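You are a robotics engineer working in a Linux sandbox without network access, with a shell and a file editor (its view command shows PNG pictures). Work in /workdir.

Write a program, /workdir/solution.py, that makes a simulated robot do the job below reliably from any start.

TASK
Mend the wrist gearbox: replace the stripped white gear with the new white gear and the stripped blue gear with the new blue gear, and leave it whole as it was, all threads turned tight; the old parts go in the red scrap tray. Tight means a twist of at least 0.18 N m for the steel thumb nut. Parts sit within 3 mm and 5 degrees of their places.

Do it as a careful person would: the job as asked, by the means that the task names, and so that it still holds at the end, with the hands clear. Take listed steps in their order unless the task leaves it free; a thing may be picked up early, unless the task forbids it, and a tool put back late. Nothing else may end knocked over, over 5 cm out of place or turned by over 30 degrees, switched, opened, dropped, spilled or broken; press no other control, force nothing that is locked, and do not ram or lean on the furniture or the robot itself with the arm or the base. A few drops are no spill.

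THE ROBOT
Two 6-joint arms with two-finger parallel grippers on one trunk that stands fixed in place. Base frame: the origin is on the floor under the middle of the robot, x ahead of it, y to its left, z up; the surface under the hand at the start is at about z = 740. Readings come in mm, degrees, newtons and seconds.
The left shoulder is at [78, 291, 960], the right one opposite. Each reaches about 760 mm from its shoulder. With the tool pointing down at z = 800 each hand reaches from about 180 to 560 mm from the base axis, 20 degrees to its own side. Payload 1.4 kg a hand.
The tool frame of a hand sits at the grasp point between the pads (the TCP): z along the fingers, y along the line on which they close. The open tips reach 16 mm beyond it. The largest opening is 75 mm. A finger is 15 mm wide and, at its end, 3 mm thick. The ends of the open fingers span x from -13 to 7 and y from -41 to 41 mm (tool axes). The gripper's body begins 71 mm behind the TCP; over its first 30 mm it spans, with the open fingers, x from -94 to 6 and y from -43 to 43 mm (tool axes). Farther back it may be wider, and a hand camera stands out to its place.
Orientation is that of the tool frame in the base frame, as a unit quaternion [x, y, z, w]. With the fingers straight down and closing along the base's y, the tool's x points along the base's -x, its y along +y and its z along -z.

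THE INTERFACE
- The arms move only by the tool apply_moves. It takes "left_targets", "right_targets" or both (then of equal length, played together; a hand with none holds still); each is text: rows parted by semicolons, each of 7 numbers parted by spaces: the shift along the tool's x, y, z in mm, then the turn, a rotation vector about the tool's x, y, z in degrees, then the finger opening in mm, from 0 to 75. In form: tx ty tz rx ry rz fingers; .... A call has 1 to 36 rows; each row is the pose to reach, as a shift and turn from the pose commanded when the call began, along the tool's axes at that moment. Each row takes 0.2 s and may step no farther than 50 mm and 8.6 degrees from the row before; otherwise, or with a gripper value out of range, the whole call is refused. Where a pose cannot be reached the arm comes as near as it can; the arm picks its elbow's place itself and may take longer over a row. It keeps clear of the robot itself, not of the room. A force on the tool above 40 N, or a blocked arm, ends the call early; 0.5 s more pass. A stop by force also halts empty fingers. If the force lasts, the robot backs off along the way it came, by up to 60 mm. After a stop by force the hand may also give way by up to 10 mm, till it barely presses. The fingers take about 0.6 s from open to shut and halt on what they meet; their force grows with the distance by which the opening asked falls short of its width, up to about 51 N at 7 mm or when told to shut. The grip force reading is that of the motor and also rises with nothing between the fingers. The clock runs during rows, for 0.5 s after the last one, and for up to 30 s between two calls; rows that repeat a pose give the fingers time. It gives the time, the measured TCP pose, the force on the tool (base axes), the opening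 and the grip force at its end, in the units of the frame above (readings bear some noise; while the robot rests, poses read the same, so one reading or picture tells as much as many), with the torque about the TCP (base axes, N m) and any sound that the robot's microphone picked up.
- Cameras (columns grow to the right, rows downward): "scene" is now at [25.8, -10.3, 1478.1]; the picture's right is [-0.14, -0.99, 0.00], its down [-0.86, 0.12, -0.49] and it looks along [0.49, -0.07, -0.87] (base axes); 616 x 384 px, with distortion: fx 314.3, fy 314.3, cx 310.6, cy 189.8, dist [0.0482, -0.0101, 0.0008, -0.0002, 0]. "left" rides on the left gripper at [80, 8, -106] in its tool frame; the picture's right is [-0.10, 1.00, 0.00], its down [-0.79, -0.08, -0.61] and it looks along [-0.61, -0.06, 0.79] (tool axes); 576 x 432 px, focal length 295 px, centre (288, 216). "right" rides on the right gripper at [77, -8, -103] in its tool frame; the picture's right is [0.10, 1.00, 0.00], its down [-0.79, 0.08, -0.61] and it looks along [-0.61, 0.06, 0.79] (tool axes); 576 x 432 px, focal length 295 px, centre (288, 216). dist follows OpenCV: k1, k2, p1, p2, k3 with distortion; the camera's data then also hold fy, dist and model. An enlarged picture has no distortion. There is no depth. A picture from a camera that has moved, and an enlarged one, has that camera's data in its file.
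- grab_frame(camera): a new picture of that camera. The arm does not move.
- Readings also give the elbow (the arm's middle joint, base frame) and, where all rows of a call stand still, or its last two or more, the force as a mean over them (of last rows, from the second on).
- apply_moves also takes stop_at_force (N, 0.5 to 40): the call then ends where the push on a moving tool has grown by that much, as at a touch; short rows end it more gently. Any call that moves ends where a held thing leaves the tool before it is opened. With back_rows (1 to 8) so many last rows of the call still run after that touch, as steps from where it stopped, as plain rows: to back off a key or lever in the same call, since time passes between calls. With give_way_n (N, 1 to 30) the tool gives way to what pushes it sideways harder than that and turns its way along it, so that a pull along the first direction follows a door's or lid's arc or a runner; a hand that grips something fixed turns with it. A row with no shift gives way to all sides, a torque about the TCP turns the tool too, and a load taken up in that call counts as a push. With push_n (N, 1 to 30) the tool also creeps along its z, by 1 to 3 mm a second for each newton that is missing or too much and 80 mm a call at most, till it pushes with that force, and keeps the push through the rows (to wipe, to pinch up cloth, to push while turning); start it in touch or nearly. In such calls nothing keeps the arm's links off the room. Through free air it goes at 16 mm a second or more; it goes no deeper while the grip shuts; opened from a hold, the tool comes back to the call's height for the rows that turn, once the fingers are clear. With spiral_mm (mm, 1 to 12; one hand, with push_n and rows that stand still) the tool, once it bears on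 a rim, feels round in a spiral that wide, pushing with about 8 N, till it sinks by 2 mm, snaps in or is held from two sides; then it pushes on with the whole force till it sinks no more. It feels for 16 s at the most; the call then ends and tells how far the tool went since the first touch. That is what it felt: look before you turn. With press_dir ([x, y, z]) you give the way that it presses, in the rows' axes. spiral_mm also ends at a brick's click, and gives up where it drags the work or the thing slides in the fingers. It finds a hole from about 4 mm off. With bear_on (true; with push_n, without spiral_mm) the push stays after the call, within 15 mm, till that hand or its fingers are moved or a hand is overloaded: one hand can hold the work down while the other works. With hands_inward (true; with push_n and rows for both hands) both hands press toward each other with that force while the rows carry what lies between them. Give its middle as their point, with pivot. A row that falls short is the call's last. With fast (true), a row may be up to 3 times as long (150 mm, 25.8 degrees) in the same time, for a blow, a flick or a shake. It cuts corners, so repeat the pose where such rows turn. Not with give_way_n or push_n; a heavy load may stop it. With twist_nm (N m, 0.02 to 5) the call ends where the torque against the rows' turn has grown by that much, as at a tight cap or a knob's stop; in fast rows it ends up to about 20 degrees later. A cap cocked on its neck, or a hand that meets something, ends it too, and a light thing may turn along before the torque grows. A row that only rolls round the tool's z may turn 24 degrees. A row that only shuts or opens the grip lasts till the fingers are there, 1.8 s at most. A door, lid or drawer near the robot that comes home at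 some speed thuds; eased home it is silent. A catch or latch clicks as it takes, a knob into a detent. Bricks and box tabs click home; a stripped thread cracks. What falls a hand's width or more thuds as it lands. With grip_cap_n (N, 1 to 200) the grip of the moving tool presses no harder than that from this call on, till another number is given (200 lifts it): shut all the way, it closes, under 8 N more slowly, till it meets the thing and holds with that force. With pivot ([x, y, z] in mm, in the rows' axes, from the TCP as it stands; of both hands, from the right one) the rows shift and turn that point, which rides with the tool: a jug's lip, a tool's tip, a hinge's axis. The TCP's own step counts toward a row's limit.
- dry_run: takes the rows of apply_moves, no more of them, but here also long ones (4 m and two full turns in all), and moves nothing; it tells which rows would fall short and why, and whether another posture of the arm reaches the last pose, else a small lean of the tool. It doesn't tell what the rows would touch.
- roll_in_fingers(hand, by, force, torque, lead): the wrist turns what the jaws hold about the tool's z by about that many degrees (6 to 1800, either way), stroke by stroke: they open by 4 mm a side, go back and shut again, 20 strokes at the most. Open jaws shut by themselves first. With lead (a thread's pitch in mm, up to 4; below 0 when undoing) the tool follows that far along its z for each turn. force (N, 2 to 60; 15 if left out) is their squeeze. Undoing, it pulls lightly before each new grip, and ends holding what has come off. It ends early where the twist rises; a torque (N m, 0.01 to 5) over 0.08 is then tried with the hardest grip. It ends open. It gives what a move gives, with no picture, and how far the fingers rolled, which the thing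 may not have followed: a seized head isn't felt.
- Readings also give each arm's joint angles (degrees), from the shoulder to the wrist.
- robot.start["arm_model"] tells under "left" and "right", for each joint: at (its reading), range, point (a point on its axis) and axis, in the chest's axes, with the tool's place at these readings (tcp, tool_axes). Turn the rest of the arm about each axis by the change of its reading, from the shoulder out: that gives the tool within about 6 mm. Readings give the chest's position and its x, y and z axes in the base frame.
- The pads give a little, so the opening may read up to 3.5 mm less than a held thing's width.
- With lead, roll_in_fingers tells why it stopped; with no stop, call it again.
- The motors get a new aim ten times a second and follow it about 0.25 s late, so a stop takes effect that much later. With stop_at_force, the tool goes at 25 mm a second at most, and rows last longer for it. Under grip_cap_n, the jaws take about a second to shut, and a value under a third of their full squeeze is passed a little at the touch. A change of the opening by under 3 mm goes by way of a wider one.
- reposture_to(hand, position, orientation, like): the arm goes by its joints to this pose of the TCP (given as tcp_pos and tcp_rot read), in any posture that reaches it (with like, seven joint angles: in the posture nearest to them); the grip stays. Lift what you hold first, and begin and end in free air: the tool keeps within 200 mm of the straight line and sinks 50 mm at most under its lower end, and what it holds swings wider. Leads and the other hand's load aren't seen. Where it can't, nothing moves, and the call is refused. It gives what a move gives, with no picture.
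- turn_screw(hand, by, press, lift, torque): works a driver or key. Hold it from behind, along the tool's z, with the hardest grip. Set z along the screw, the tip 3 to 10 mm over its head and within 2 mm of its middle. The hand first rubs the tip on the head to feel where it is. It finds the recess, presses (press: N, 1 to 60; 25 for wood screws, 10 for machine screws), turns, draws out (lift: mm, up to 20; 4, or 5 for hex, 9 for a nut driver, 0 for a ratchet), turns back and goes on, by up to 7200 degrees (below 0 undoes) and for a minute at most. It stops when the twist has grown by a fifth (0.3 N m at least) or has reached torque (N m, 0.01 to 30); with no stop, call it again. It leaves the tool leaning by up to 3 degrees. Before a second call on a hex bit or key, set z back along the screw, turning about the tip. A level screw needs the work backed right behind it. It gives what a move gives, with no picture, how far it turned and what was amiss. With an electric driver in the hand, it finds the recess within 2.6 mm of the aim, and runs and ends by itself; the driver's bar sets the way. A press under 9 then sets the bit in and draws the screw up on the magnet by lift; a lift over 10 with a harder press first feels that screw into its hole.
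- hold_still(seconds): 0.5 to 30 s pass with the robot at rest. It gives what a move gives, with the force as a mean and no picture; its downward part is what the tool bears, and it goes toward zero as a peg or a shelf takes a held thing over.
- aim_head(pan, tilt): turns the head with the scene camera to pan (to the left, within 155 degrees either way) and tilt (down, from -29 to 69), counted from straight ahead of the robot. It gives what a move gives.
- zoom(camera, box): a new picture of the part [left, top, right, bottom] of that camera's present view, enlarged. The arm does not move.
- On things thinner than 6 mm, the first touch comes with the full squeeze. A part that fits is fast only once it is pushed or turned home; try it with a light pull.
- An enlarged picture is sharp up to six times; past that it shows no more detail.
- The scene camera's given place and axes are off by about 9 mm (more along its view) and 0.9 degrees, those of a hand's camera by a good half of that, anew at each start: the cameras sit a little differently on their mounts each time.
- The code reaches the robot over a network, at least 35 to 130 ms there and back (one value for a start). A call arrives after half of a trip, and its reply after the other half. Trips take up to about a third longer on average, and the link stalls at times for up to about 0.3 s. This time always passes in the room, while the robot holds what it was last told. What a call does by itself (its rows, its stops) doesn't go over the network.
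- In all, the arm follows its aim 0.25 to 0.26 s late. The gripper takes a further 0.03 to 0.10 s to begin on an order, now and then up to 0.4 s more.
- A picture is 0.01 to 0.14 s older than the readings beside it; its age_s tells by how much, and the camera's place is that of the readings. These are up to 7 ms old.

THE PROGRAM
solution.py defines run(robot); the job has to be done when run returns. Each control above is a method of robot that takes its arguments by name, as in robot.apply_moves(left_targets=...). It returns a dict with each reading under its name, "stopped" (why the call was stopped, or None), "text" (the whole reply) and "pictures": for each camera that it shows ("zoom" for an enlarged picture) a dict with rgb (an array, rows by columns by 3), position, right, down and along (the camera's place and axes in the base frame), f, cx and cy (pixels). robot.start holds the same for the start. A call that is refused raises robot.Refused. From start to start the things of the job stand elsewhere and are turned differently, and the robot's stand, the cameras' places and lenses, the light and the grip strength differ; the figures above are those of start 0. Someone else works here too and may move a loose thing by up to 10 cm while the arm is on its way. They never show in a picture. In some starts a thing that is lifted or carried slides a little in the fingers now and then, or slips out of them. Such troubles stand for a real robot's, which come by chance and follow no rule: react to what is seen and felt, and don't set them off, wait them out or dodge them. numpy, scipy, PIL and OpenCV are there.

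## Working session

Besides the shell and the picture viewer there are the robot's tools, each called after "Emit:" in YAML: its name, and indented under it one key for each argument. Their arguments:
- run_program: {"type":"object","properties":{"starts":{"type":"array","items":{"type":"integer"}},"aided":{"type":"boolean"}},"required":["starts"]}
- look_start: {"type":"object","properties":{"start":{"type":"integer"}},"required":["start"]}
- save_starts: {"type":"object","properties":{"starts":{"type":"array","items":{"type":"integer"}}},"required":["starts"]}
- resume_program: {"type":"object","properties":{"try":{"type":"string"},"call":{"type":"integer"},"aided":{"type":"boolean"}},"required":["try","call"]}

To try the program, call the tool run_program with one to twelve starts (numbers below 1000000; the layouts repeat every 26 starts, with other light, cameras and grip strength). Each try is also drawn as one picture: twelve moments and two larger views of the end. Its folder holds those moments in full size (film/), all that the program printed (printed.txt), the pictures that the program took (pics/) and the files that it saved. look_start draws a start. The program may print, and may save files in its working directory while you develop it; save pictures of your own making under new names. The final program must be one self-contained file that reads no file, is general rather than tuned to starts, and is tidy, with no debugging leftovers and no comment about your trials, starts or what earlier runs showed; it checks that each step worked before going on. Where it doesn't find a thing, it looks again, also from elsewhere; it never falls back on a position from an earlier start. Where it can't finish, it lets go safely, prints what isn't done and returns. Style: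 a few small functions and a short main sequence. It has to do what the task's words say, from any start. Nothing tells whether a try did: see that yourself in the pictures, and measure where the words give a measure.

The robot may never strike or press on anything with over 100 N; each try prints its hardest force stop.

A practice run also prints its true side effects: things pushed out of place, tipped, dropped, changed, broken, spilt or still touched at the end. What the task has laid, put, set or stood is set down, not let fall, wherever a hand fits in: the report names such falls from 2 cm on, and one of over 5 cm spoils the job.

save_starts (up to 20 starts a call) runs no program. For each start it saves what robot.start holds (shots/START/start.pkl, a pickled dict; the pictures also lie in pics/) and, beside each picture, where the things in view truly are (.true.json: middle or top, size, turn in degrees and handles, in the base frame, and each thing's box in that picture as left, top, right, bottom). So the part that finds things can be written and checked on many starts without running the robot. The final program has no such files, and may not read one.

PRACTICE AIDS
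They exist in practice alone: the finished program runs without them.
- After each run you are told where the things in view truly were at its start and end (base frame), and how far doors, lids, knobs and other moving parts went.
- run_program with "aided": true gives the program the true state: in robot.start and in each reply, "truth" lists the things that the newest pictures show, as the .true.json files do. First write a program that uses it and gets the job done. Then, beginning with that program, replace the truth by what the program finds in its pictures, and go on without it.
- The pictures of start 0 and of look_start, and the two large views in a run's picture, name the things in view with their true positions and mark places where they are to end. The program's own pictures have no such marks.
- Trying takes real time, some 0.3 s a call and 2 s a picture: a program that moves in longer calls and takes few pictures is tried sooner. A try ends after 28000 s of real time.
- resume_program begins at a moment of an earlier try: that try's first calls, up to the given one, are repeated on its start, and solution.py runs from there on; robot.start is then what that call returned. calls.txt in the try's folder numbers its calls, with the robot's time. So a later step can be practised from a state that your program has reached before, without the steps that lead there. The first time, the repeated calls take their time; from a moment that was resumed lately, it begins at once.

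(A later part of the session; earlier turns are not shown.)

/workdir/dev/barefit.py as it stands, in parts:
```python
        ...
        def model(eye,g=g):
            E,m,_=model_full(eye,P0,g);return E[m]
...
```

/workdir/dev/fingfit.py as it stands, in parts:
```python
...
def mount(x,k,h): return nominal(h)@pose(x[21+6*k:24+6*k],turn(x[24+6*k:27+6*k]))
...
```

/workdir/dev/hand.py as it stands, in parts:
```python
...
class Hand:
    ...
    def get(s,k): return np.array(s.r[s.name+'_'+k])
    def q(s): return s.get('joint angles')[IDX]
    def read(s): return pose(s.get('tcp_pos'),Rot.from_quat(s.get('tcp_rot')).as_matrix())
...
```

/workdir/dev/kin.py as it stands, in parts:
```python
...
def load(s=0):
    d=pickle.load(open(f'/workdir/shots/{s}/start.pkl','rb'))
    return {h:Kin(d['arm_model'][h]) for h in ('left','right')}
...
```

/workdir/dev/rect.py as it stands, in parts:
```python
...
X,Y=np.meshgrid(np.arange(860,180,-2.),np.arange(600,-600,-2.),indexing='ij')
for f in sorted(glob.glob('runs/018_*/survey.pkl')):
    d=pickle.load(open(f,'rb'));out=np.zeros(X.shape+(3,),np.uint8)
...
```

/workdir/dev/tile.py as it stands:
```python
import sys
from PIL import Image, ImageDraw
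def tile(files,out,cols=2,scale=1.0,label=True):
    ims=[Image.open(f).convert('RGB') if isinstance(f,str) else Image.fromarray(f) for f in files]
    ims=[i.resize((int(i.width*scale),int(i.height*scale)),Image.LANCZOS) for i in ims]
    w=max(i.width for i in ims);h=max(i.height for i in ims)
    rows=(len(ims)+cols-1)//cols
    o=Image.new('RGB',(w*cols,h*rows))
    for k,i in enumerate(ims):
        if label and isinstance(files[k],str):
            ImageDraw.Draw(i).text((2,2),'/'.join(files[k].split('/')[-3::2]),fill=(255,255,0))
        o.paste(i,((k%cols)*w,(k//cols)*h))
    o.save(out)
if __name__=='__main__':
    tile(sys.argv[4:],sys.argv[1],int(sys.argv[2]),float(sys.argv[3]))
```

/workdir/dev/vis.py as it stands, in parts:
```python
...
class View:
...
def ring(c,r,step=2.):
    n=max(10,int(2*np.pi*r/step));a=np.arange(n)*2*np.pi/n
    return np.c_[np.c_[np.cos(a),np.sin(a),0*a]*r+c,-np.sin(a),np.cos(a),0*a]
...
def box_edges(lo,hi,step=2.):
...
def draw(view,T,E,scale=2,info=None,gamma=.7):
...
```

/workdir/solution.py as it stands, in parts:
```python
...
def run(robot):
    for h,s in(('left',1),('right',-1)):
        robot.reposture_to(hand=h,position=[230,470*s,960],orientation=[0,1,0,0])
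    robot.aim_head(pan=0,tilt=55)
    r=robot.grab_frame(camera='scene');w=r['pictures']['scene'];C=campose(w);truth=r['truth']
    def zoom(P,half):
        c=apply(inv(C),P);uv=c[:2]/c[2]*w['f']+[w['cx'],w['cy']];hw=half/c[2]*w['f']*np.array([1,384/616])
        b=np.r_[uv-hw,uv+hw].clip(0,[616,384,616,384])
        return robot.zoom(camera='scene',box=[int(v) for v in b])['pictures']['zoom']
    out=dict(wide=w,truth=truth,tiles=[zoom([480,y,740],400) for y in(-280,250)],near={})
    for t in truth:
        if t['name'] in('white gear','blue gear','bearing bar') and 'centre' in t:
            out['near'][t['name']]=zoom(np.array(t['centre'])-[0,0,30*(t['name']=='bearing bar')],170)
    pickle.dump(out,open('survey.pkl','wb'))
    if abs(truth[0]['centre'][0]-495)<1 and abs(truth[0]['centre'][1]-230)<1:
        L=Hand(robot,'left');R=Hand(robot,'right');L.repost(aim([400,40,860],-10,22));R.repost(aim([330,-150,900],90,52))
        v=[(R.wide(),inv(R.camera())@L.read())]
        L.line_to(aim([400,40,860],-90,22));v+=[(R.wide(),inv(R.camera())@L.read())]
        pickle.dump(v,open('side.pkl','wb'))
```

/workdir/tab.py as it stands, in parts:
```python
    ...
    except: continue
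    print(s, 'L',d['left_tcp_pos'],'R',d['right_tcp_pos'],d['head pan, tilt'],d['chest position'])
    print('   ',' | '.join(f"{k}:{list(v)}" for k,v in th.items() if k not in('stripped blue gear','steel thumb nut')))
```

View /tmp/a.png

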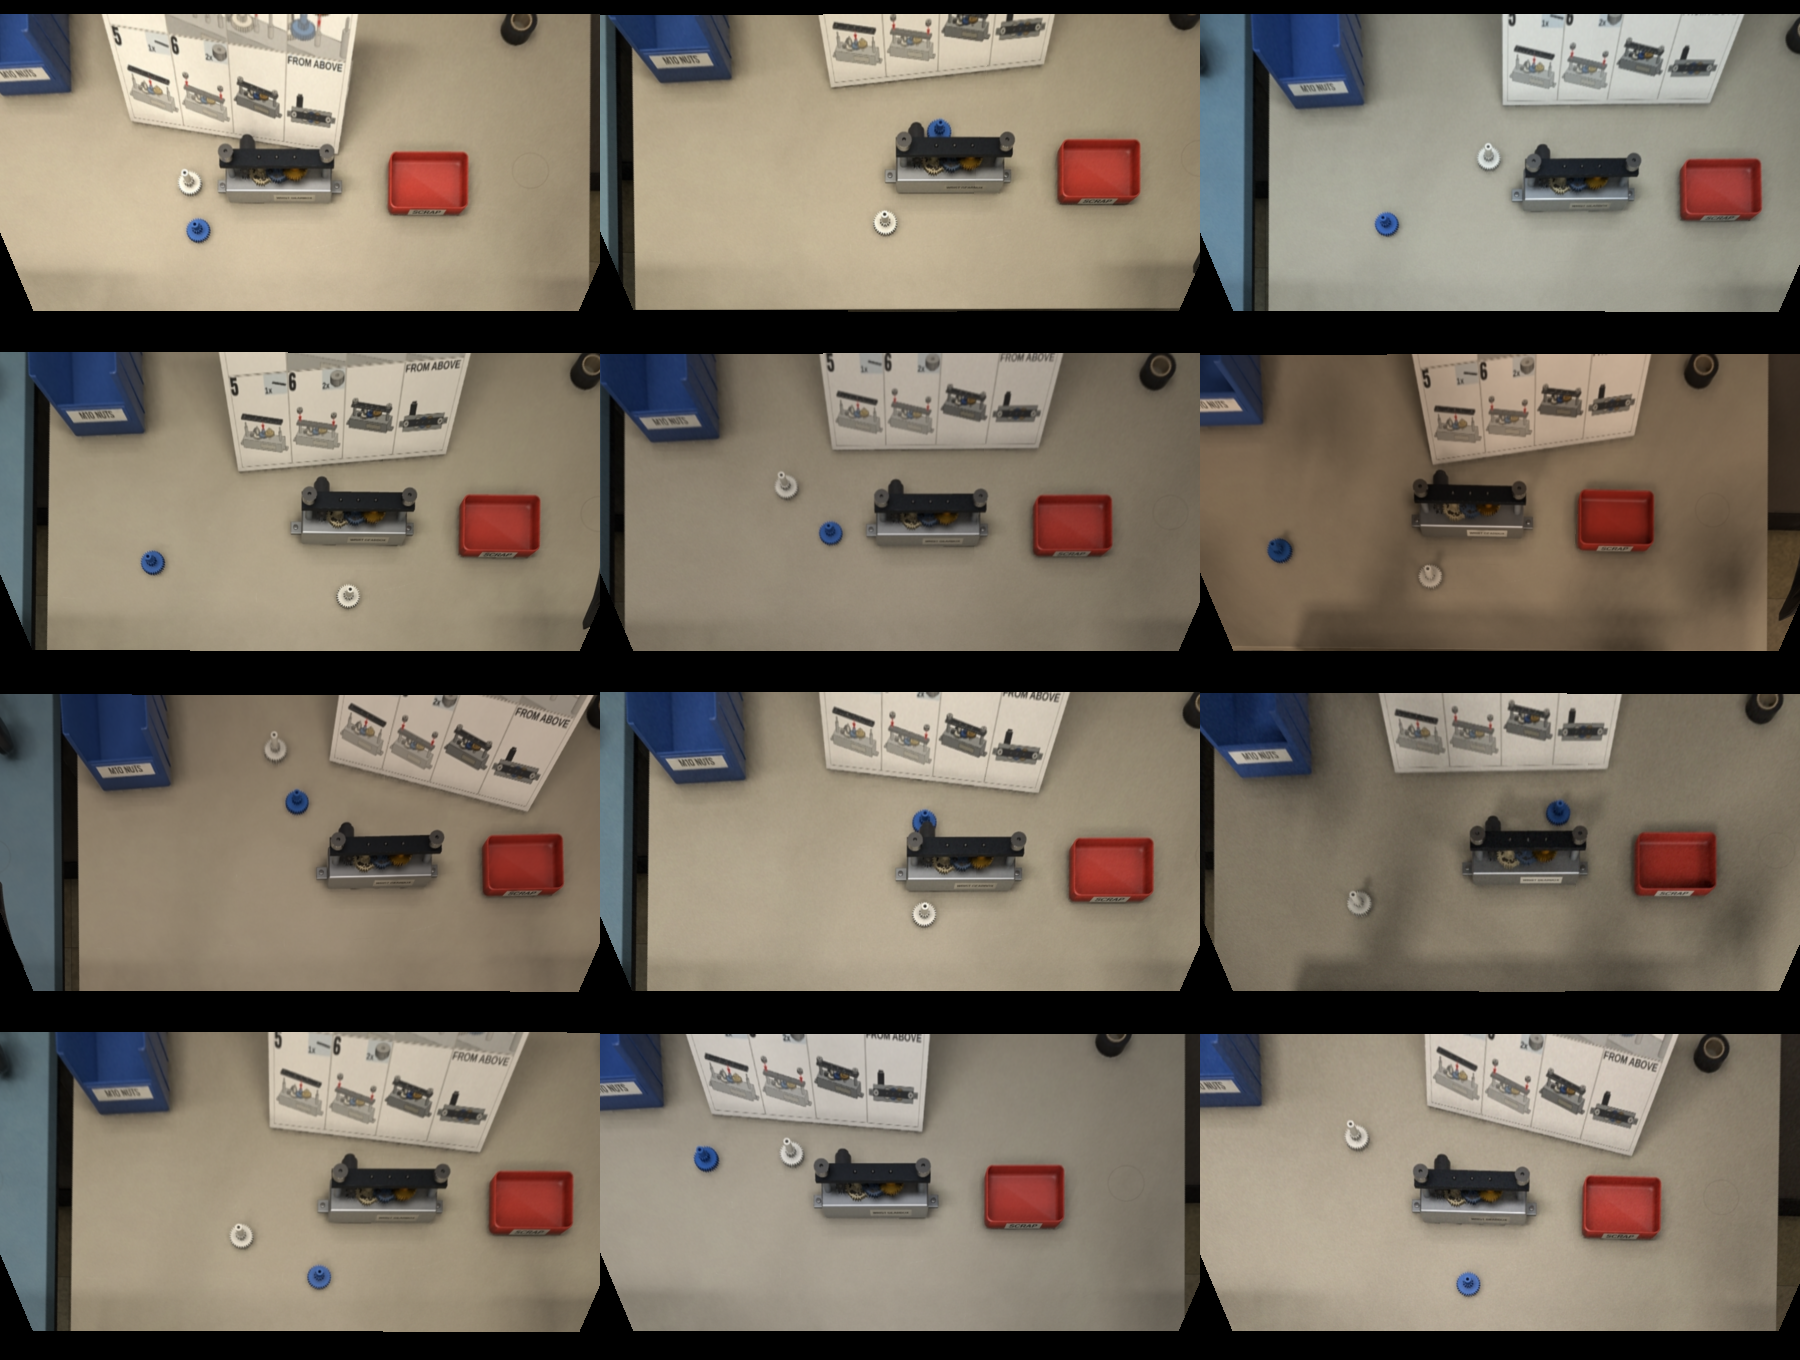

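View /tmp/b.png

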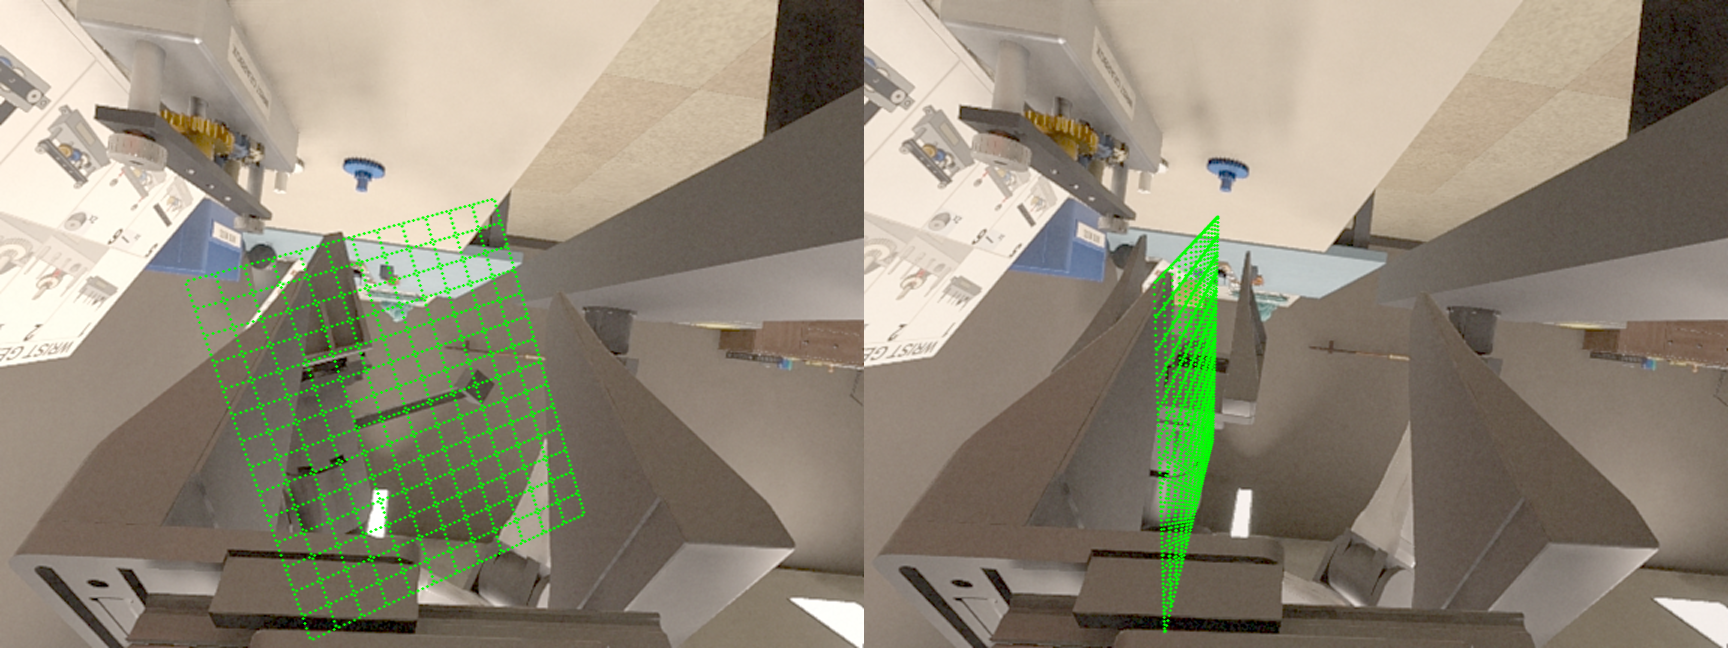

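```bash
cd /workdir; cat > dev/ov.py <<'EOF'
import sys;sys.path.insert(0,'/workdir/dev')
from vis import *
from tile import tile
import pickle
S=pickle.load(open('runs/012_start0/shots.pkl','rb'))
def xring(x,y,z,r):
    e=ring((0,0,0),r,3);return np.c_[0*e[:,0]+x,e[:,0]+y,e[:,1]+z,0*e[:,0],e[:,3],e[:,4]]
E=np.vstack([xring(30,63,20,16),xring(80,63,20,16),box_edges((-55,-365,0),(55,-215,28),4)])
ims=[]
for k,j in((6,1),(12,1),(8,0),(13,0)):
    tag,T,pics,_,_=S[k];v=View(pics[j]);im=draw(v,T,E,1.5 if j else 3)
    ims.append(im if j else im[250:898,:864])
tile(ims,'/tmp/a.png',2)
EOF
python3 dev/ov.py; python3 - <<'EOF'
import pickle
d=pickle.load(open('/workdir/shots/0/start.pkl','rb'));print(d['arm_model']['left']);print({k:{a:b for a,b in v.items() if a!='rgb'} for k,v in d['pictures'].items()})
EOF
```

```text
{'at': [27.05, 8.91, 0.0, 90.37, 80.69, 89.76, 26.83], 'range': [[-148.0, 173.0], [-88.0, 118.0], [0.0, 0.0], [2.0, 175.0], [-88.0, 88.0], [2.0, 178.0], [-118.0, 118.0]], 'point': [[60.0, 300.0, -40.9], [77.8, 290.9, 0.0], [77.8, 290.9, 0.0], [114.2, 272.3, 260.8], [338.2, 157.9, 280.5], [373.4, 140.0, 206.5], [338.2, 157.8, 171.2]], 'axis': [[0.0, 0.0, -1.0], [0.4548, 0.8906, 0.0], [0.0, 0.0, 0.0], [0.4548, 0.8906, 0.0], [0.4548, 0.8906, 0.0], [0.8906, -0.4548, 0.0004], [0.0016, 0.004, 1.0]], 'slides': [False, False, False, False, False, False, False], 'tcp': [294.0, 157.4, 40.3], 'tool_axes': [[-1.0, 0.0039, 0.0015], [0.0039, 1.0, -0.004], [-0.0016, -0.004, -1.0]]}
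{'scene': {'position': array([  25.8,  -10.3, 1478.1]), 'right': array([-0.142 , -0.9899,  0.    ]), 'down': array([-0.8601,  0.1234, -0.4949]), 'along': array([ 0.4899, -0.0703, -0.8689]), 'f': 314.3, 'cx': 310.6, 'cy': 189.8, 'fy': 314.3, 'dist': array([ 0.0482, -0.0101,  0.0008, -0.0002,  0.    ]), 'model': 'radial', 'age_s': 0.096}, 'right': {'position': array([ 182.7,  -90.8, 1102.9]), 'right': array([-0.0961,  0.9953, -0.002 ]), 'down': array([0.7866, 0.0771, 0.6127]), 'along': array([ 0.61  ,  0.0573, -0.7903]), 'f': 295.2, 'cx': 288.0, 'cy': 216.0, 'age_s': 0.113}, 'left': {'position': array([ 215.1,  165.8, 1105.8]), 'right': array([ 0.1038,  0.9946, -0.0047]), 'down': array([ 0.787 , -0.0792,  0.6119]), 'along': array([ 0.6081, -0.0672, -0.791 ]), 'f': 295.2, 'cx': 288.0, 'cy': 216.0, 'age_s': 0.12}}
```

View /tmp/a.png

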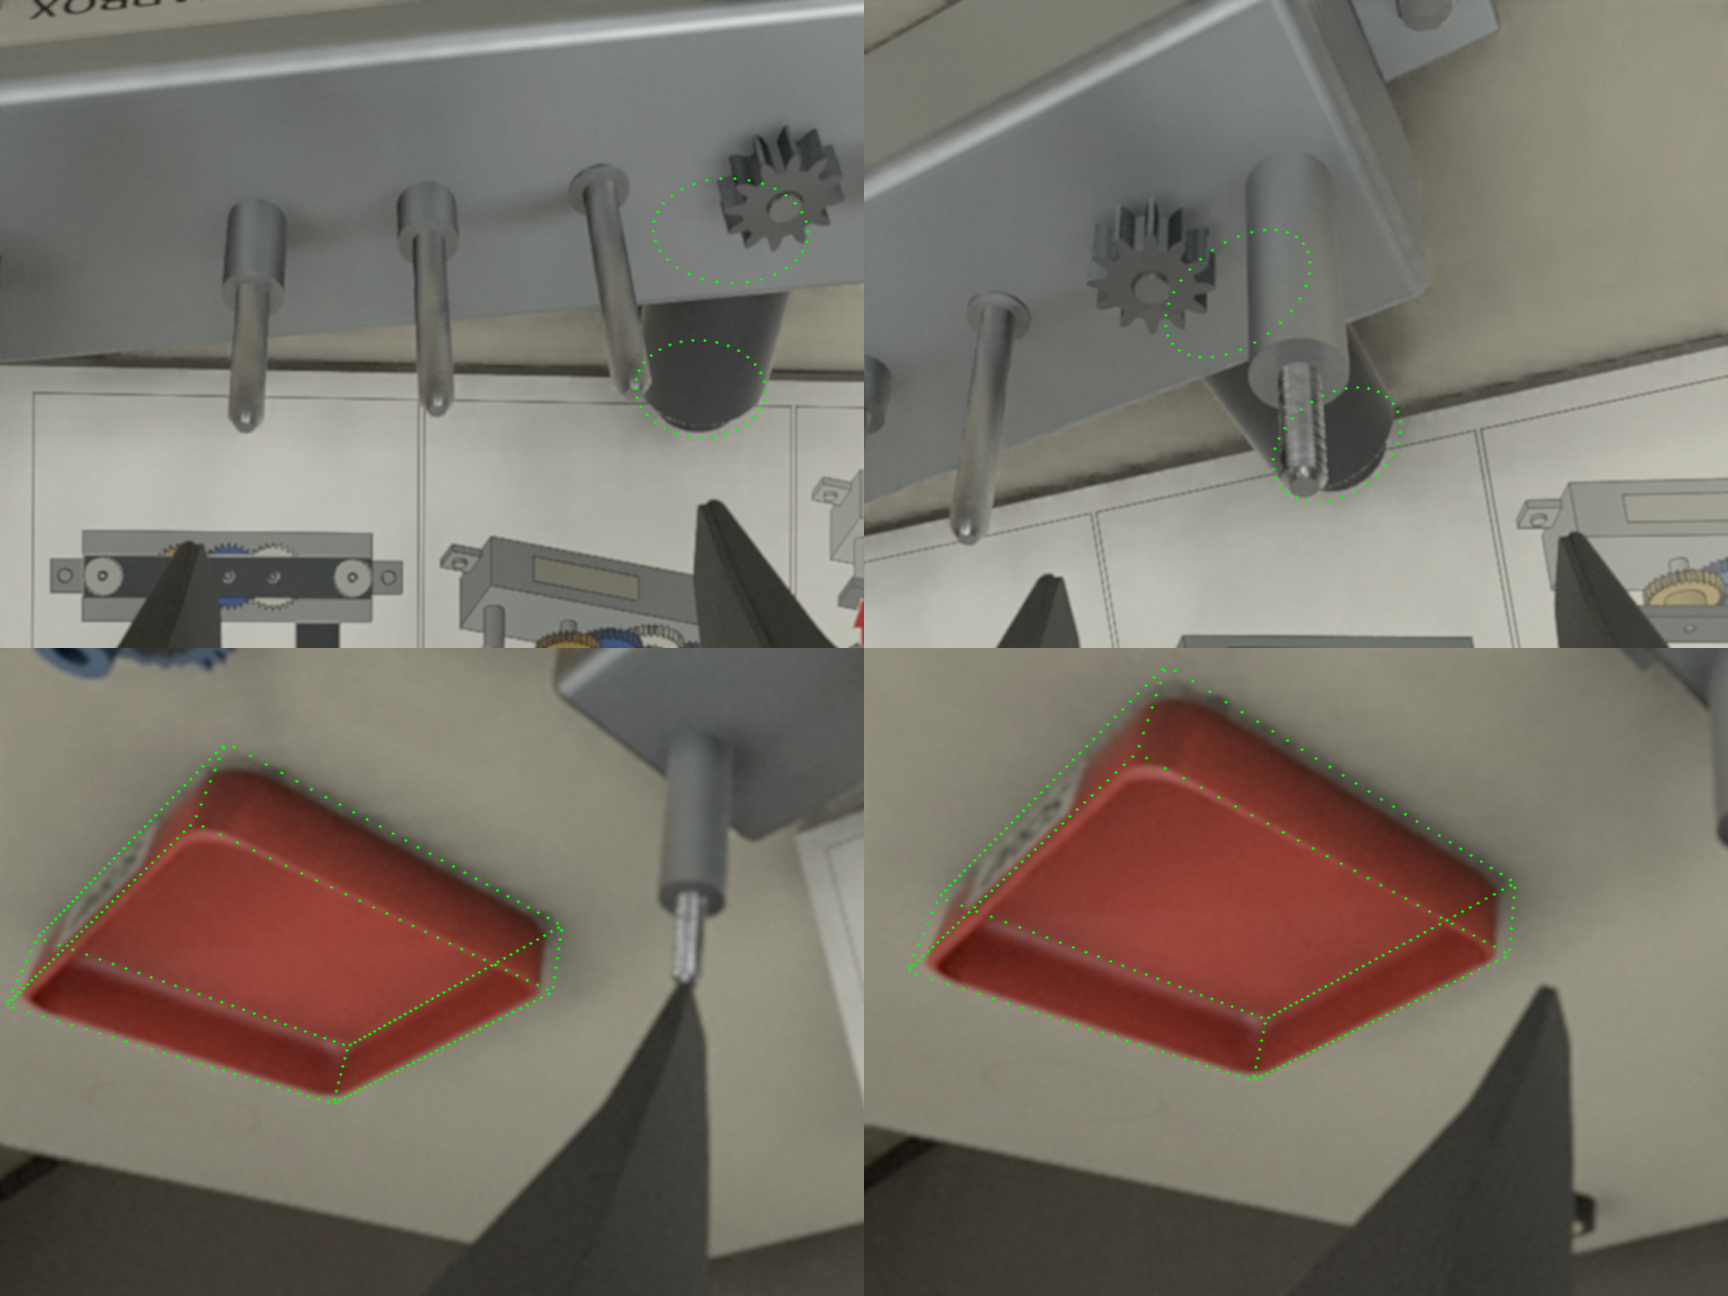

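```bash
cd /workdir; cat > dev/mend.py <<'EOF'
"""Mend the wrist gearbox: swap its two stripped gears and close it up again.

Lengths are in mm and angles in degrees. A pose is a 4x4 matrix, in the base frame
unless said otherwise. Things are located by fitting their outlines to the edges in
a picture. Each look at the gearbox also corrects the arm's idea of its own pose.
"""
import cv2
import numpy as np
from numpy.linalg import inv, norm
from scipy.spatial.transform import Rotation
from scipy.stats import qmc

TABLE = 740.0           # height of the work surface
TRAVEL = TABLE + 150    # finger ends clear everything on it at this height
THREAD = 6              # turns (and mm) from a nut's first bite to its seat
TIGHT = 0.33            # N m read on a nut, to have 0.18 beyond the joints' friction
UP = np.array([0.0, 0.0, 1.0])


class Mishap(Exception):
    """A step did not work out; it may be tried again."""


class Stuck(Exception):
    """The job cannot be finished."""


# ------------------------------------------------------------------ geometry

def unit(v):
    return v / norm(v, axis=-1, keepdims=True)


def pose(shift=(0, 0, 0), turn=(0, 0, 0)):
    T = np.eye(4)
    T[:3, :3] = Rotation.from_rotvec(turn, degrees=True).as_matrix()
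    T[:3, 3] = shift
    return T


def frame(origin, axes):
    return pose(origin, Rotation.from_matrix(np.transpose(axes)).as_rotvec(degrees=True))


def twist(T):
    return np.r_[T[:3, 3], Rotation.from_matrix(T[:3, :3]).as_rotvec(degrees=True)]


def apply(T, points):
    return np.asarray(points, float) @ T[:3, :3].T + T[:3, 3]


def nudge(T, shift, turn=(0, 0, 0)):
    """T shifted, and turned about its own origin, along the base's axes."""
    return pose(T[:3, 3] + shift, turn) @ pose(-T[:3, 3]) @ T


def gap(A, B):
    """The shift and turn that nudge B onto A."""
    return np.r_[A[:3, 3] - B[:3, 3], twist(A @ inv(B))[3:]]


def spin(angle):
    return pose(turn=angle * UP)


def heading(v):
    return np.degrees(np.arctan2(v[1], v[0]))


def wrap(angle):
    return (angle + 180) % 360 - 180


def aim(point, yaw, tilt):
    """The tool with its finger ends at point, leaning by tilt toward the heading yaw."""
    return pose(point, yaw * UP) @ pose(turn=(0, 180 - tilt, 0)) @ pose(-16 * UP)


# ------------------------------------------------------------------ shapes
# An outline is an array of rows: a point on an edge, then that edge's direction.

def line(a, b, step=2.0):
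    a, b = np.array(a, float), np.array(b, float)
    n = max(2, int(norm(b - a) / step))
    return np.c_[a + (np.arange(n)[:, None] + 0.5) / n * (b - a), np.tile(unit(b - a), (n, 1))]


def ring(radius, z, y=0):
    a = np.linspace(0, 2 * np.pi, max(12, int(4 * radius)), endpoint=False)
    cos, sin = np.cos(a), np.sin(a)
    return np.c_[radius * cos, radius * sin + y, 0 * a + z, -sin, cos, 0 * a]


def rectangle(x, y, z, corner=0):
    return np.vstack([line((s * x, corner - y, z), (s * x, y - corner, z), 3) for s in (-1, 1)]
                     + [line((corner - x, s * y, z), (x - corner, s * y, z)) for s in (-1, 1)])


def moved(T, outline):
    return np.c_[apply(T, outline[:, :3]), outline[:, 3:] @ T[:3, :3].T]


def teeth():
    """The outline of a 30-tooth wheel, 8 mm thick."""
    flank = np.array([[21.6, 1.02, 7.9, 1, -0.08, 0], [23.2, 0.65, 7.9, 0.92, -0.39, 0],
                      [23.2, 0.65, 0, 0.92, -0.39, 0]])
    tooth = np.vstack([flank, flank * [1, -1, 1, 1, -1, 1], [23.9, 0, 7.9, 0, 1, 0],
                       [23.9, 0, 0, 0, 1, 0], [20.6, 2.16, 7.9, -0.1, 1, 0]])
    return np.vstack([moved(spin(angle), tooth) for angle in range(0, 360, 12)])


class Rod:
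    """An upright cylinder."""

    def __init__(self, radius, low, high, y=0):
        self.radius, self.low, self.high, self.axis = radius, low, high, np.array([0, y, 0.0])

    def outline(self, eye):
        toward = (eye - self.axis) * [1, 1, 0]
        cos = min(1, self.radius / norm(toward))
        along, across = unit(toward) * cos, np.cross(UP, unit(toward)) * np.sqrt(1 - cos ** 2)
        feet = [self.axis + self.radius * (along + s * across) for s in (-1, 1)]
        return np.vstack([ring(self.radius, z, self.axis[1]) for z in (self.low, self.high)]
                         + [line(p + self.low * UP, p + self.high * UP) for p in feet])

    def hides(self, points, rays):
        span = (np.array([self.low + 0.25, self.high - 0.25]) - points[:, 2:]) / rays[:, 2:]
        enter, leave = np.sort(span).clip(0, 1).T
        start, way = (points - self.axis)[:, :2], rays[:, :2]
        t = np.clip(-(start * way).sum(1) / (way ** 2).sum(1), enter, leave)
        return (leave > enter) & (norm(start + t[:, None] * way, axis=1) < self.radius - 0.25)

    def distance(self, points):
        out = norm((points - self.axis)[:, :2], axis=1) - self.radius
        return np.hypot(out.clip(0), (points[:, 2] - self.high).clip(0))


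class Block:
    """A box between two corners."""

    def __init__(self, low, high):
        self.low, self.high = np.array(low, float), np.array(high, float)

    def hides(self, points, rays):
        a, b = (self.low + 0.25 - points) / rays, (self.high - 0.25 - points) / rays
        return np.minimum(a, b).max(1).clip(0) < np.maximum(a, b).min(1).clip(max=1)

    def distance(self, points):
        return norm(points - points.clip(self.low, self.high), axis=1)


class Thing:
    """A shape with its origin in the middle of its underside, and its pose, if known.

    rods and marks make up its outline, bulk is the rest of its body, top is the flat
    outline by which it is spotted from afar, and tint is its log colour over the table's.
    """

    def __init__(self, name, top, tint, rods=(), bulk=(), marks=()):
        self.name, self.top, self.tint = name, top, np.array(tint)
        self.rods, self.solids, self.marks = list(rods), [*rods, *bulk], list(marks)
        self.round = np.ptp(norm(top[:, :2], axis=1)) < 1
        self.height = top[0, 2]
        self.pose = None

    def outline(self, eye):
        return np.vstack([rod.outline(eye) for rod in self.rods] + self.marks)

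    def hides(self, points, eye, place):
        points, eye = apply(inv(place), points), apply(inv(place), eye)
        return np.any([solid.hides(points, eye - points + 1e-6) for solid in self.solids], axis=0)

    def distance(self, points):
        points = apply(inv(self.pose), points)
        return np.min([solid.distance(points) for solid in self.solids], axis=0)


class Part(Thing):
    """A loose part of the gearbox.

    seat is its (y, z) there and entry the height of the pin that it goes onto. It is
    gripped from the height grip_z up, where it is width wide.
    """

    def __init__(self, name, seat, entry, grip_z, width, **shape):
        super().__init__(name, **shape)
        self.seat, self.entry, self.grip_z, self.width = pose((0, *seat)), entry, grip_z, width
        self.opening = width + 13
        self.where = 'gearbox'


def gear(name, tint, seat, hub_radius, hub_low, grip_z):
    high = 79 - seat[1]
    return Part(name, seat, 88.5, grip_z, 2 * hub_radius - 1, top=ring(23, 8), tint=tint,
                rods=[Rod(hub_radius, hub_low, high)], bulk=[Rod(22.5, 0, 7.9), Rod(10.5, 8, hub_low)],
                marks=[teeth(), ring(3.15, high)])


def thumb_nut(name, y):
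    return Part(name, (y, 88), 100, 4, 25, top=ring(13, 15), tint=(-0.4, -0.3, -0.2),
                rods=[Rod(12.95, 4.8, 15)], bulk=[Rod(8.1, 0, 4.8)],
                marks=[ring(8.1, 0), ring(3.2, 15), moved(spin(15), ring(3.2, 15))])


def bearing_bar():
    top = rectangle(14.9, 101.9, 8)
    holes = [ring(3.5, 8, y) for y in (-88, -31.5, 0, 31.5, 88)]
    return Part('bearing bar', (0, 80), 100, 0.5, 30, top=top, tint=(-1.2, -1.1, -0.9),
                bulk=[Block((-14.9, -101.9, 0), (14.9, 101.9, 8))],
                marks=[top, rectangle(14.9, 101.9, 0), *holes])


def casing():
    label = [(-30.4, 9.2, 6), (-30.4, -72.2, 6), (-30.4, -72.2, 26.3), (-30.4, 9.2, 26.3)]
    rods, marks = [], [line(label[i - 1], label[i], 2.5) for i in range(4)]
    for s in (-1, 1):
        rods += [Rod(6.95, 40, 80, 88 * s), Rod(2.95, 80, 98.3, 88 * s)]
        marks += [ring(1.9, 99.9, 88 * s), ring(4.55, 8.5, 114 * s),
                  line((-10, 123.7 * s, 5.5), (10, 123.7 * s, 5.5))]
    for y, collar in ((-31.5, 58.8), (0, 49.8), (31.5, 40.9)):
        rods += [Rod(5.5, 40, collar, y), Rod(3, collar, 85.3, y)]
        marks += [ring(1.4, 88.5, y)]
    bulk = [Block((-30, -102, 0), (30, 102, 39.5)), Block((-12, -124, 0), (12, 124, 5.5)),
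            Block((30, 48, 0), (78, 78, 35)), Rod(10.5, 40, 49, 63)]
    return Thing('gearbox', rectangle(14.9, 101.9, 88), (-1.2, -1.1, -0.9), rods, bulk, marks)


def scrap_tray():
    rim = rectangle(54.5, 74.5, 27.5, corner=12)
    walls = [Block((x - 1, -73, 0), (x + 1, 73, 27.5)) for x in (-52, 52)]
    walls += [Block((-53, y - 1, 0), (53, y + 1, 27.5)) for y in (-72, 72)]
    return Thing('red scrap tray', rim, (0, -1, -0.9), bulk=[Block((-52, -72, 0), (52, 72, 4)), *walls],
                 marks=[rim, rectangle(53.5, 73.5, 3, corner=12)])


# ------------------------------------------------------------------ fitting outlines

class View:
    """A picture with the pose of its camera. Pixels under the given hulls are not used."""

    def __init__(self, picture, camera, hulls=()):
        self.image = cv2.GaussianBlur(picture['rgb'].astype(np.float32), (0, 0), 0.8)
        self.camera, self.eye, self.f = camera, camera[:3, 3], picture['f']
        self.centre = np.array([picture['cx'], picture['cy']]) - 0.5
        self.size = np.array(self.image.shape[1::-1])
        self.clear = np.zeros(self.image.shape[:2], np.uint8)
        self.clear[3:-3, 3:-3] = 1
        for hull in hulls:
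            cv2.fillConvexPoly(self.clear, cv2.convexHull(self.project(hull).astype(np.int32)), 0)

    def project(self, points):
        p = apply(inv(self.camera), points)
        return p[..., :2] / p[..., 2:].clip(1) * self.f + self.centre

    def sample(self, uv):
        return cv2.remap(self.image, uv.astype(np.float32), None, cv2.INTER_LINEAR,
                         borderMode=cv2.BORDER_REPLICATE)

    def shows(self, uv):
        uv = uv.clip(0, self.size - 1).astype(int)
        return self.clear[uv[..., 1], uv[..., 0]] > 0

    def trace(self, outline):
        """Which rows of an outline are in the picture, their pixels and their normals."""
        uv = self.project(outline[:, :3])
        along = unit(self.project(outline[:, :3] + 0.05 * outline[:, 3:]) - uv + 1e-12)
        seen = self.shows(uv)
        return seen, uv[seen], along[seen, ::-1] * [1, -1]

    def crossings(self, uv, normals, reach):
        """Offsets and strengths (0 to 1) of the picture's edges along each normal."""
        steps = np.arange(-reach - 2, reach + 3)
        across = uv[:, None] + steps[:, None] * normals[:, None]
        profile = np.mean([self.sample(across + k * normals[:, None, ::-1] * [1, -1]) for k in range(-2, 3)], 0)
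        slope = norm(profile[:, 2:] - profile[:, :-2], axis=2)
        a, b, c = slope[:, :-2], slope[:, 1:-1], slope[:, 2:]
        peak = (b > a) & (b >= c)
        contrast = (b / (profile[:, 2:-2].mean(2) + 25)) ** 2
        return (steps[2:-2] + peak * 0.5 * (a - c) / np.minimum(a - 2 * b + c, -1e-9),
                peak * contrast / (contrast + 0.06 ** 2))


def edge_maps(image, clear, shrink):
    """How much more edge than usual each pixel has, for twelve directions."""
    smooth = cv2.GaussianBlur(np.log(image + 25), (0, 0), 0.4 * shrink)
    gx, gy = cv2.Sobel(smooth, -1, 1, 0) / 4, cv2.Sobel(smooth, -1, 0, 1) / 4
    xx, xy, yy = (gx * gx).sum(2), (gx * gy).sum(2), (gy * gy).sum(2)
    maps = []
    for angle in np.arange(12) * np.pi / 6:
        aligned = ((xx - yy) * np.cos(angle) + 2 * xy * np.sin(angle)).clip(0) / (xx + yy + 1e-9)
        edge = (aligned ** 4 * (xx + yy) / (xx + yy + 0.06 ** 2) * clear).astype(np.float32)
        edge = cv2.resize(edge, None, fx=1 / shrink, fy=1 / shrink, interpolation=cv2.INTER_AREA)
        maps.append(cv2.GaussianBlur(edge, (0, 0), 0.8) - 0.7 * cv2.blur(edge, (13, 13)))
    return np.array(maps)


def direction_bins(normals):
    return np.round(np.arctan2(normals[:, 1], normals[:, 0]) / np.pi * 12).astype(int) % 12


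def rough_poses(view, outline, guess, doubt, reach):
    """Likely poses: samples around the guess, each slid over the picture to its best match."""
    shrink = 2 if reach < 70 else 3
    r = int(reach / shrink)
    maps = np.pad(edge_maps(view.image, view.clear, shrink), ((0, 0), (r, r + 1), (r, r + 1)))
    windows = np.lib.stride_tricks.sliding_window_view(maps, (2 * r + 1, 2 * r + 1), (1, 2))
    middle = outline[:, :3].mean(0)
    pixel = view.project(apply(guess, middle))

    def slid(T, uv):
        ray = view.camera[:3, :3] @ np.r_[(uv - view.centre) / view.f, 1]
        turn = np.degrees(np.cross(unit(apply(T, middle) - view.eye), unit(ray)))
        return pose(view.eye, turn) @ pose(-view.eye) @ T

    ranked = []
    for x in (qmc.Halton(6, seed=0).random(64) - 0.5) * 3.4 @ np.linalg.cholesky(doubt).T:
        T = slid(guess @ pose(x[:3], x[3:]), pixel)
        _, uv, normals = view.trace(moved(T, outline))
        u, v = np.round((uv + 0.5) / shrink - 0.5).astype(int).T
        match = windows[direction_bins(normals), v, u].sum(0)
        shift = (np.array(np.unravel_index(match.argmax(), match.shape))[::-1] - r) * shrink
        ranked.append((match.max(), slid(T, pixel + shift)))
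    return [T for _, T in sorted(ranked, key=lambda item: -item[0])[:6]]


def refine(views, outline, T, guess, doubt, slack):
    """Pull an outline onto the edges within slack pixels: pose, score (0 to 1), covariance."""
    for tolerance in np.geomspace(slack, 0.7, 2 + int(2 * np.log(slack))):
        matches = []
        for view in views:
            width = max(0.7, tolerance * (view.f / views[0].f) ** 0.5)
            seen, uv, normals = view.trace(moved(T, outline))
            if seen.any():
                matches.append((view, width, outline[seen, :3], uv, normals,
                                *view.crossings(uv, normals, int(2.5 * width) + 2)))
        for _ in range(3):
            hessian, hits = inv(doubt), [np.zeros(10)]
            pull = -hessian @ twist(inv(guess) @ T)
            for view, width, points, uv, normals, offsets, strengths in matches:
                misses = offsets - ((view.project(apply(T, points)) - uv) * normals).sum(1)[:, None]
                weights = strengths * np.exp(-0.5 * (misses / width) ** 2)
                miss, hit = misses[np.arange(len(uv)), weights.argmax(1)], weights.max(1)
                in_camera = inv(view.camera) @ T
                p = apply(in_camera, points)
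                slope = np.c_[normals, -(normals * p[:, :2]).sum(1) / p[:, 2]] * view.f / p[:, 2:]
                slope = slope @ in_camera[:3, :3]
                J = np.c_[slope, np.radians(np.cross(points, slope))]
                weighted = J.T * hit / (2 * width) ** 2
                hessian, pull = hessian + weighted @ J, pull + weighted @ miss
                hits.append(hit)
            step = np.linalg.solve(hessian, pull)
            T = T @ pose(step[:3], step[3:])
    return T, np.concatenate(hits).mean(), inv(hessian)


def fit(views, outline, guess, doubt):
    """Fit an outline whose pose is guess, with the covariance doubt in its own frame."""
    doubt = np.diag(np.square(doubt)) if np.ndim(doubt) == 1 else doubt
    middle = outline[:, :3].mean(0)
    shifts = [views[0].project(apply(guess @ pose(x[:3], x[3:]), middle)) for x in np.linalg.cholesky(doubt).T]
    spread = norm(shifts - views[0].project(apply(guess, middle)))
    starts = rough_poses(views[0], outline, guess, doubt, min(150, 8 + 2.2 * spread))
    T = max((refine(views[:1], outline, T, guess, doubt, 3) for T in starts), key=lambda found: found[1])[0]
    return refine(views, outline, T, guess, doubt, 1.5)


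# ------------------------------------------------------------------ cameras

class Camera:
    """The head's camera, or that of a hand."""

    def __init__(self, robot, name, hand=None):
        self.robot, self.name, self.hand = robot, name, hand
        self.picture = robot.start['pictures'][name]

    def pose(self):
        if self.hand:
            return self.hand.camera_pose()
        return frame(self.picture['position'], [self.picture[axis] for axis in ('right', 'down', 'along')])

    def view(self, picture):
        return View(picture, self.pose(), self.hand.finger_hulls() if self.hand else ())

    def wide(self):
        self.picture = self.robot.grab_frame(camera=self.name)['pictures'][self.name]
        return self.view(self.picture)

    def zoom(self, point, half_width):
        """A picture that reaches half_width mm to the left and right of point."""
        wide = View(self.picture, self.pose())
        depth = max(50, apply(inv(wide.camera), point)[2])
        half = np.clip(half_width / depth * wide.f / wide.size[0], 0.08, 0.49) * wide.size
        centre = wide.project(point).clip(half, wide.size - half)
        box = [int(edge) for edge in np.r_[centre - half, centre + half]]
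        return self.view(self.robot.zoom(camera=self.name, box=box)['pictures']['zoom'])


class Survey:
    """Views of the bench, laid out as a map seen from above."""
    CELL = 2
    GRID = np.dstack(np.meshgrid(np.arange(240, 860, CELL), np.arange(-620, 620, CELL)))

    def __init__(self, views):
        self.views = views

    def map(self, height):
        points = np.dstack([self.GRID, np.full(self.GRID.shape[:2], TABLE + height)])
        image, known = np.zeros(points.shape, np.float32), np.zeros(points.shape[:2], np.uint8)
        for view in self.views:
            uv = view.project(points)
            fresh = view.shows(uv) & (known == 0)
            image[fresh], known[fresh] = view.sample(uv)[fresh], 1
        return image, cv2.erode(known, np.ones((5, 5)))

    def read(self, layer, points):
        u, v = np.moveaxis(((points[..., :2] - self.GRID[0, 0]) / self.CELL).astype(int), -1, 0)
        return layer[v.clip(0, layer.shape[0] - 1), u.clip(0, layer.shape[1] - 1)]

    def spots(self, thing, count=5):
        """The poses at which the map looks most like the top of a thing, best first."""
        image, known = self.map(thing.height)
        maps = np.pad(edge_maps(image, known, 1), ((0, 0), (60, 60), (60, 60)))
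        windows = np.lib.stride_tricks.sliding_window_view(maps, known.shape, (1, 2))
        tint = np.log(image + 25) - np.log(cv2.medianBlur(image.astype(np.uint8), 81) + 25.0)
        like = np.exp(-(norm(tint - thing.tint, axis=2) / (0.3 + 0.4 * norm(thing.tint))) ** 2)
        yaws, scores = range(-90, -89 if thing.round else 90, 3), []
        for yaw in yaws:
            top = moved(spin(yaw), thing.top)
            cells = np.round(top[:, :2] / self.CELL).astype(int) + 60
            bins = direction_bins(top[:, 4:2:-1] * [1, -1])
            inside = cv2.fillConvexPoly(np.zeros((121, 121)), cv2.convexHull(cells.astype(np.int32)), 1)
            scores.append(sum(windows[b, v, u] for b, (u, v) in zip(bins, cells)) / len(top)
                          * cv2.filter2D(like, -1, inside / inside.sum()))
        best, spots = np.max(scores, axis=0), []
        for _ in range(count):
            v, u = np.unravel_index(best.argmax(), best.shape)
            spots.append(pose((*self.GRID[v, u], TABLE), yaws[np.argmax([s[v, u] for s in scores])] * UP))
            best[norm(self.GRID - self.GRID[v, u], axis=2) < 35] = -1
        return spots

    def room(self, things):
        """Each cell's distance from what is neither bare table nor one of things; below 0 inside it."""
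        image, known = self.map(0)
        smooth = cv2.GaussianBlur(np.log(image + 25), (0, 0), 0.7)
        slope = np.hypot(norm(cv2.Sobel(smooth, -1, 1, 0), axis=2), norm(cv2.Sobel(smooth, -1, 0, 1), axis=2))
        bare = ((slope < 0.45) & (known > 0)).astype(np.uint8)
        floor = np.dstack([self.GRID, np.full(known.shape, TABLE)]).reshape(-1, 3)
        for thing in things:
            covered = thing.hides(floor, self.views[0].eye, thing.pose).reshape(known.shape)
            bare |= cv2.dilate(covered.astype(np.uint8), np.ones((17, 17)))
        _, labels, stats, _ = cv2.connectedComponentsWithStats(cv2.erode(bare, np.ones((13, 13))))
        table = cv2.dilate((labels == 1 + stats[1:, cv2.CC_STAT_AREA].argmax()).astype(np.uint8), np.ones((13, 13)))
        table = cv2.morphologyEx(table, cv2.MORPH_CLOSE, np.ones((7, 7)))
        outside, inside = (cv2.distanceTransform(mask, cv2.DIST_L2, 5) for mask in (table, 1 - table))
        return (outside - inside) * self.CELL


# ------------------------------------------------------------------ arms

# One finger, shut, in the tool frame: corners of its pad, then of its back.
FINGER = np.array([[5.7, 0, 16], [-5.2, 0.05, 16.1], [-19.6, 0.15, -0.1], [-45, 2, -29], [-70, 0, -62],
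                   [5.9, 3.05, 15], [6, 7.67, -11], [6.2, 16.6, -32.7], [6, 34, -62]])
# The gripper's body, and the camera on its stalk.
BODY = np.array([[x, y, z] for x in (-94, -44, 6) for y in (-45, 0, 45) for z in (-71, -130)]
                + [[x, 0, -106] for x in (25, 45, 65)]
                + [[88 + x, y, -112 + z] for x, z in ((-14, 0), (0, 14), (14, 0)) for y in (-18, 18)], float)


def fingers(opening, rows):
    """Points or outline rows of a shut finger, as those of both fingers at an opening."""
    rows = rows + np.eye(rows.shape[1])[1] * opening / 2
    return rows, rows * np.resize([1, -1, 1], rows.shape[1])


class Chain:
    """An arm's kinematics."""
    JOINTS = [0, 1, 3, 4, 5, 6]

    def __init__(self, model, chest):
        self.rest, self.limits = np.array(model['at'])[self.JOINTS], np.array(model['range'])[self.JOINTS]
        self.points = np.array(model['point'])[self.JOINTS] + chest
        self.axes = unit(np.array(model['axis'])[self.JOINTS])
        self.tool = frame(np.add(model['tcp'], chest), model['tool_axes'])

    def forward(self, angles):
        """The tool's pose, and how it moves per degree of each joint."""
        T, axes, points = np.eye(4), [], []
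        turns = Rotation.from_rotvec(self.axes * (angles - self.rest)[:, None], degrees=True).as_matrix()
        for axis, point, turn in zip(self.axes, self.points, turns):
            axes.append(T[:3, :3] @ axis)
            points.append(apply(T, point))
            T[:3] = T[:3] @ np.block([[turn, (point - turn @ point)[:, None]], [np.eye(4)[3]]])
        T = T @ self.tool
        return T, np.c_[np.radians(np.cross(axes, T[:3, 3] - points)), axes].T

    def solve(self, target, angles, margin=0):
        """Joint angles for a pose, kept margin from their limits, and whether they reach it."""
        scale = np.array([1, 1, 1, 3.5, 3.5, 3.5])
        for _ in range(30):
            T, J = self.forward(angles)
            error, J = gap(target, T) * scale, J * scale[:, None]
            if norm(error) < 0.3:
                return angles, True
            step = np.linalg.solve(J.T @ J + 0.01 * np.eye(6), J.T @ error)
            angles = angles + step * min(1, 25 / np.abs(step).max())
            angles = angles.clip(self.limits[:, 0] + margin, self.limits[:, 1] - margin)
        return angles, False


class Hand:
    """One arm. Poses given to it and by it are true ones, not those that its motors read."""
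    # The spread of what the readings miss: joint offsets, the frame's offset, the
    # camera's turn on its mount, sag under load, and the joints' play.
    ERRORS = np.array([0.7, 1, 1, 2, 2, 2.5, 15, 15, 8, 0.3, 0.3, 1, 0.4, 0.4, 0.4,
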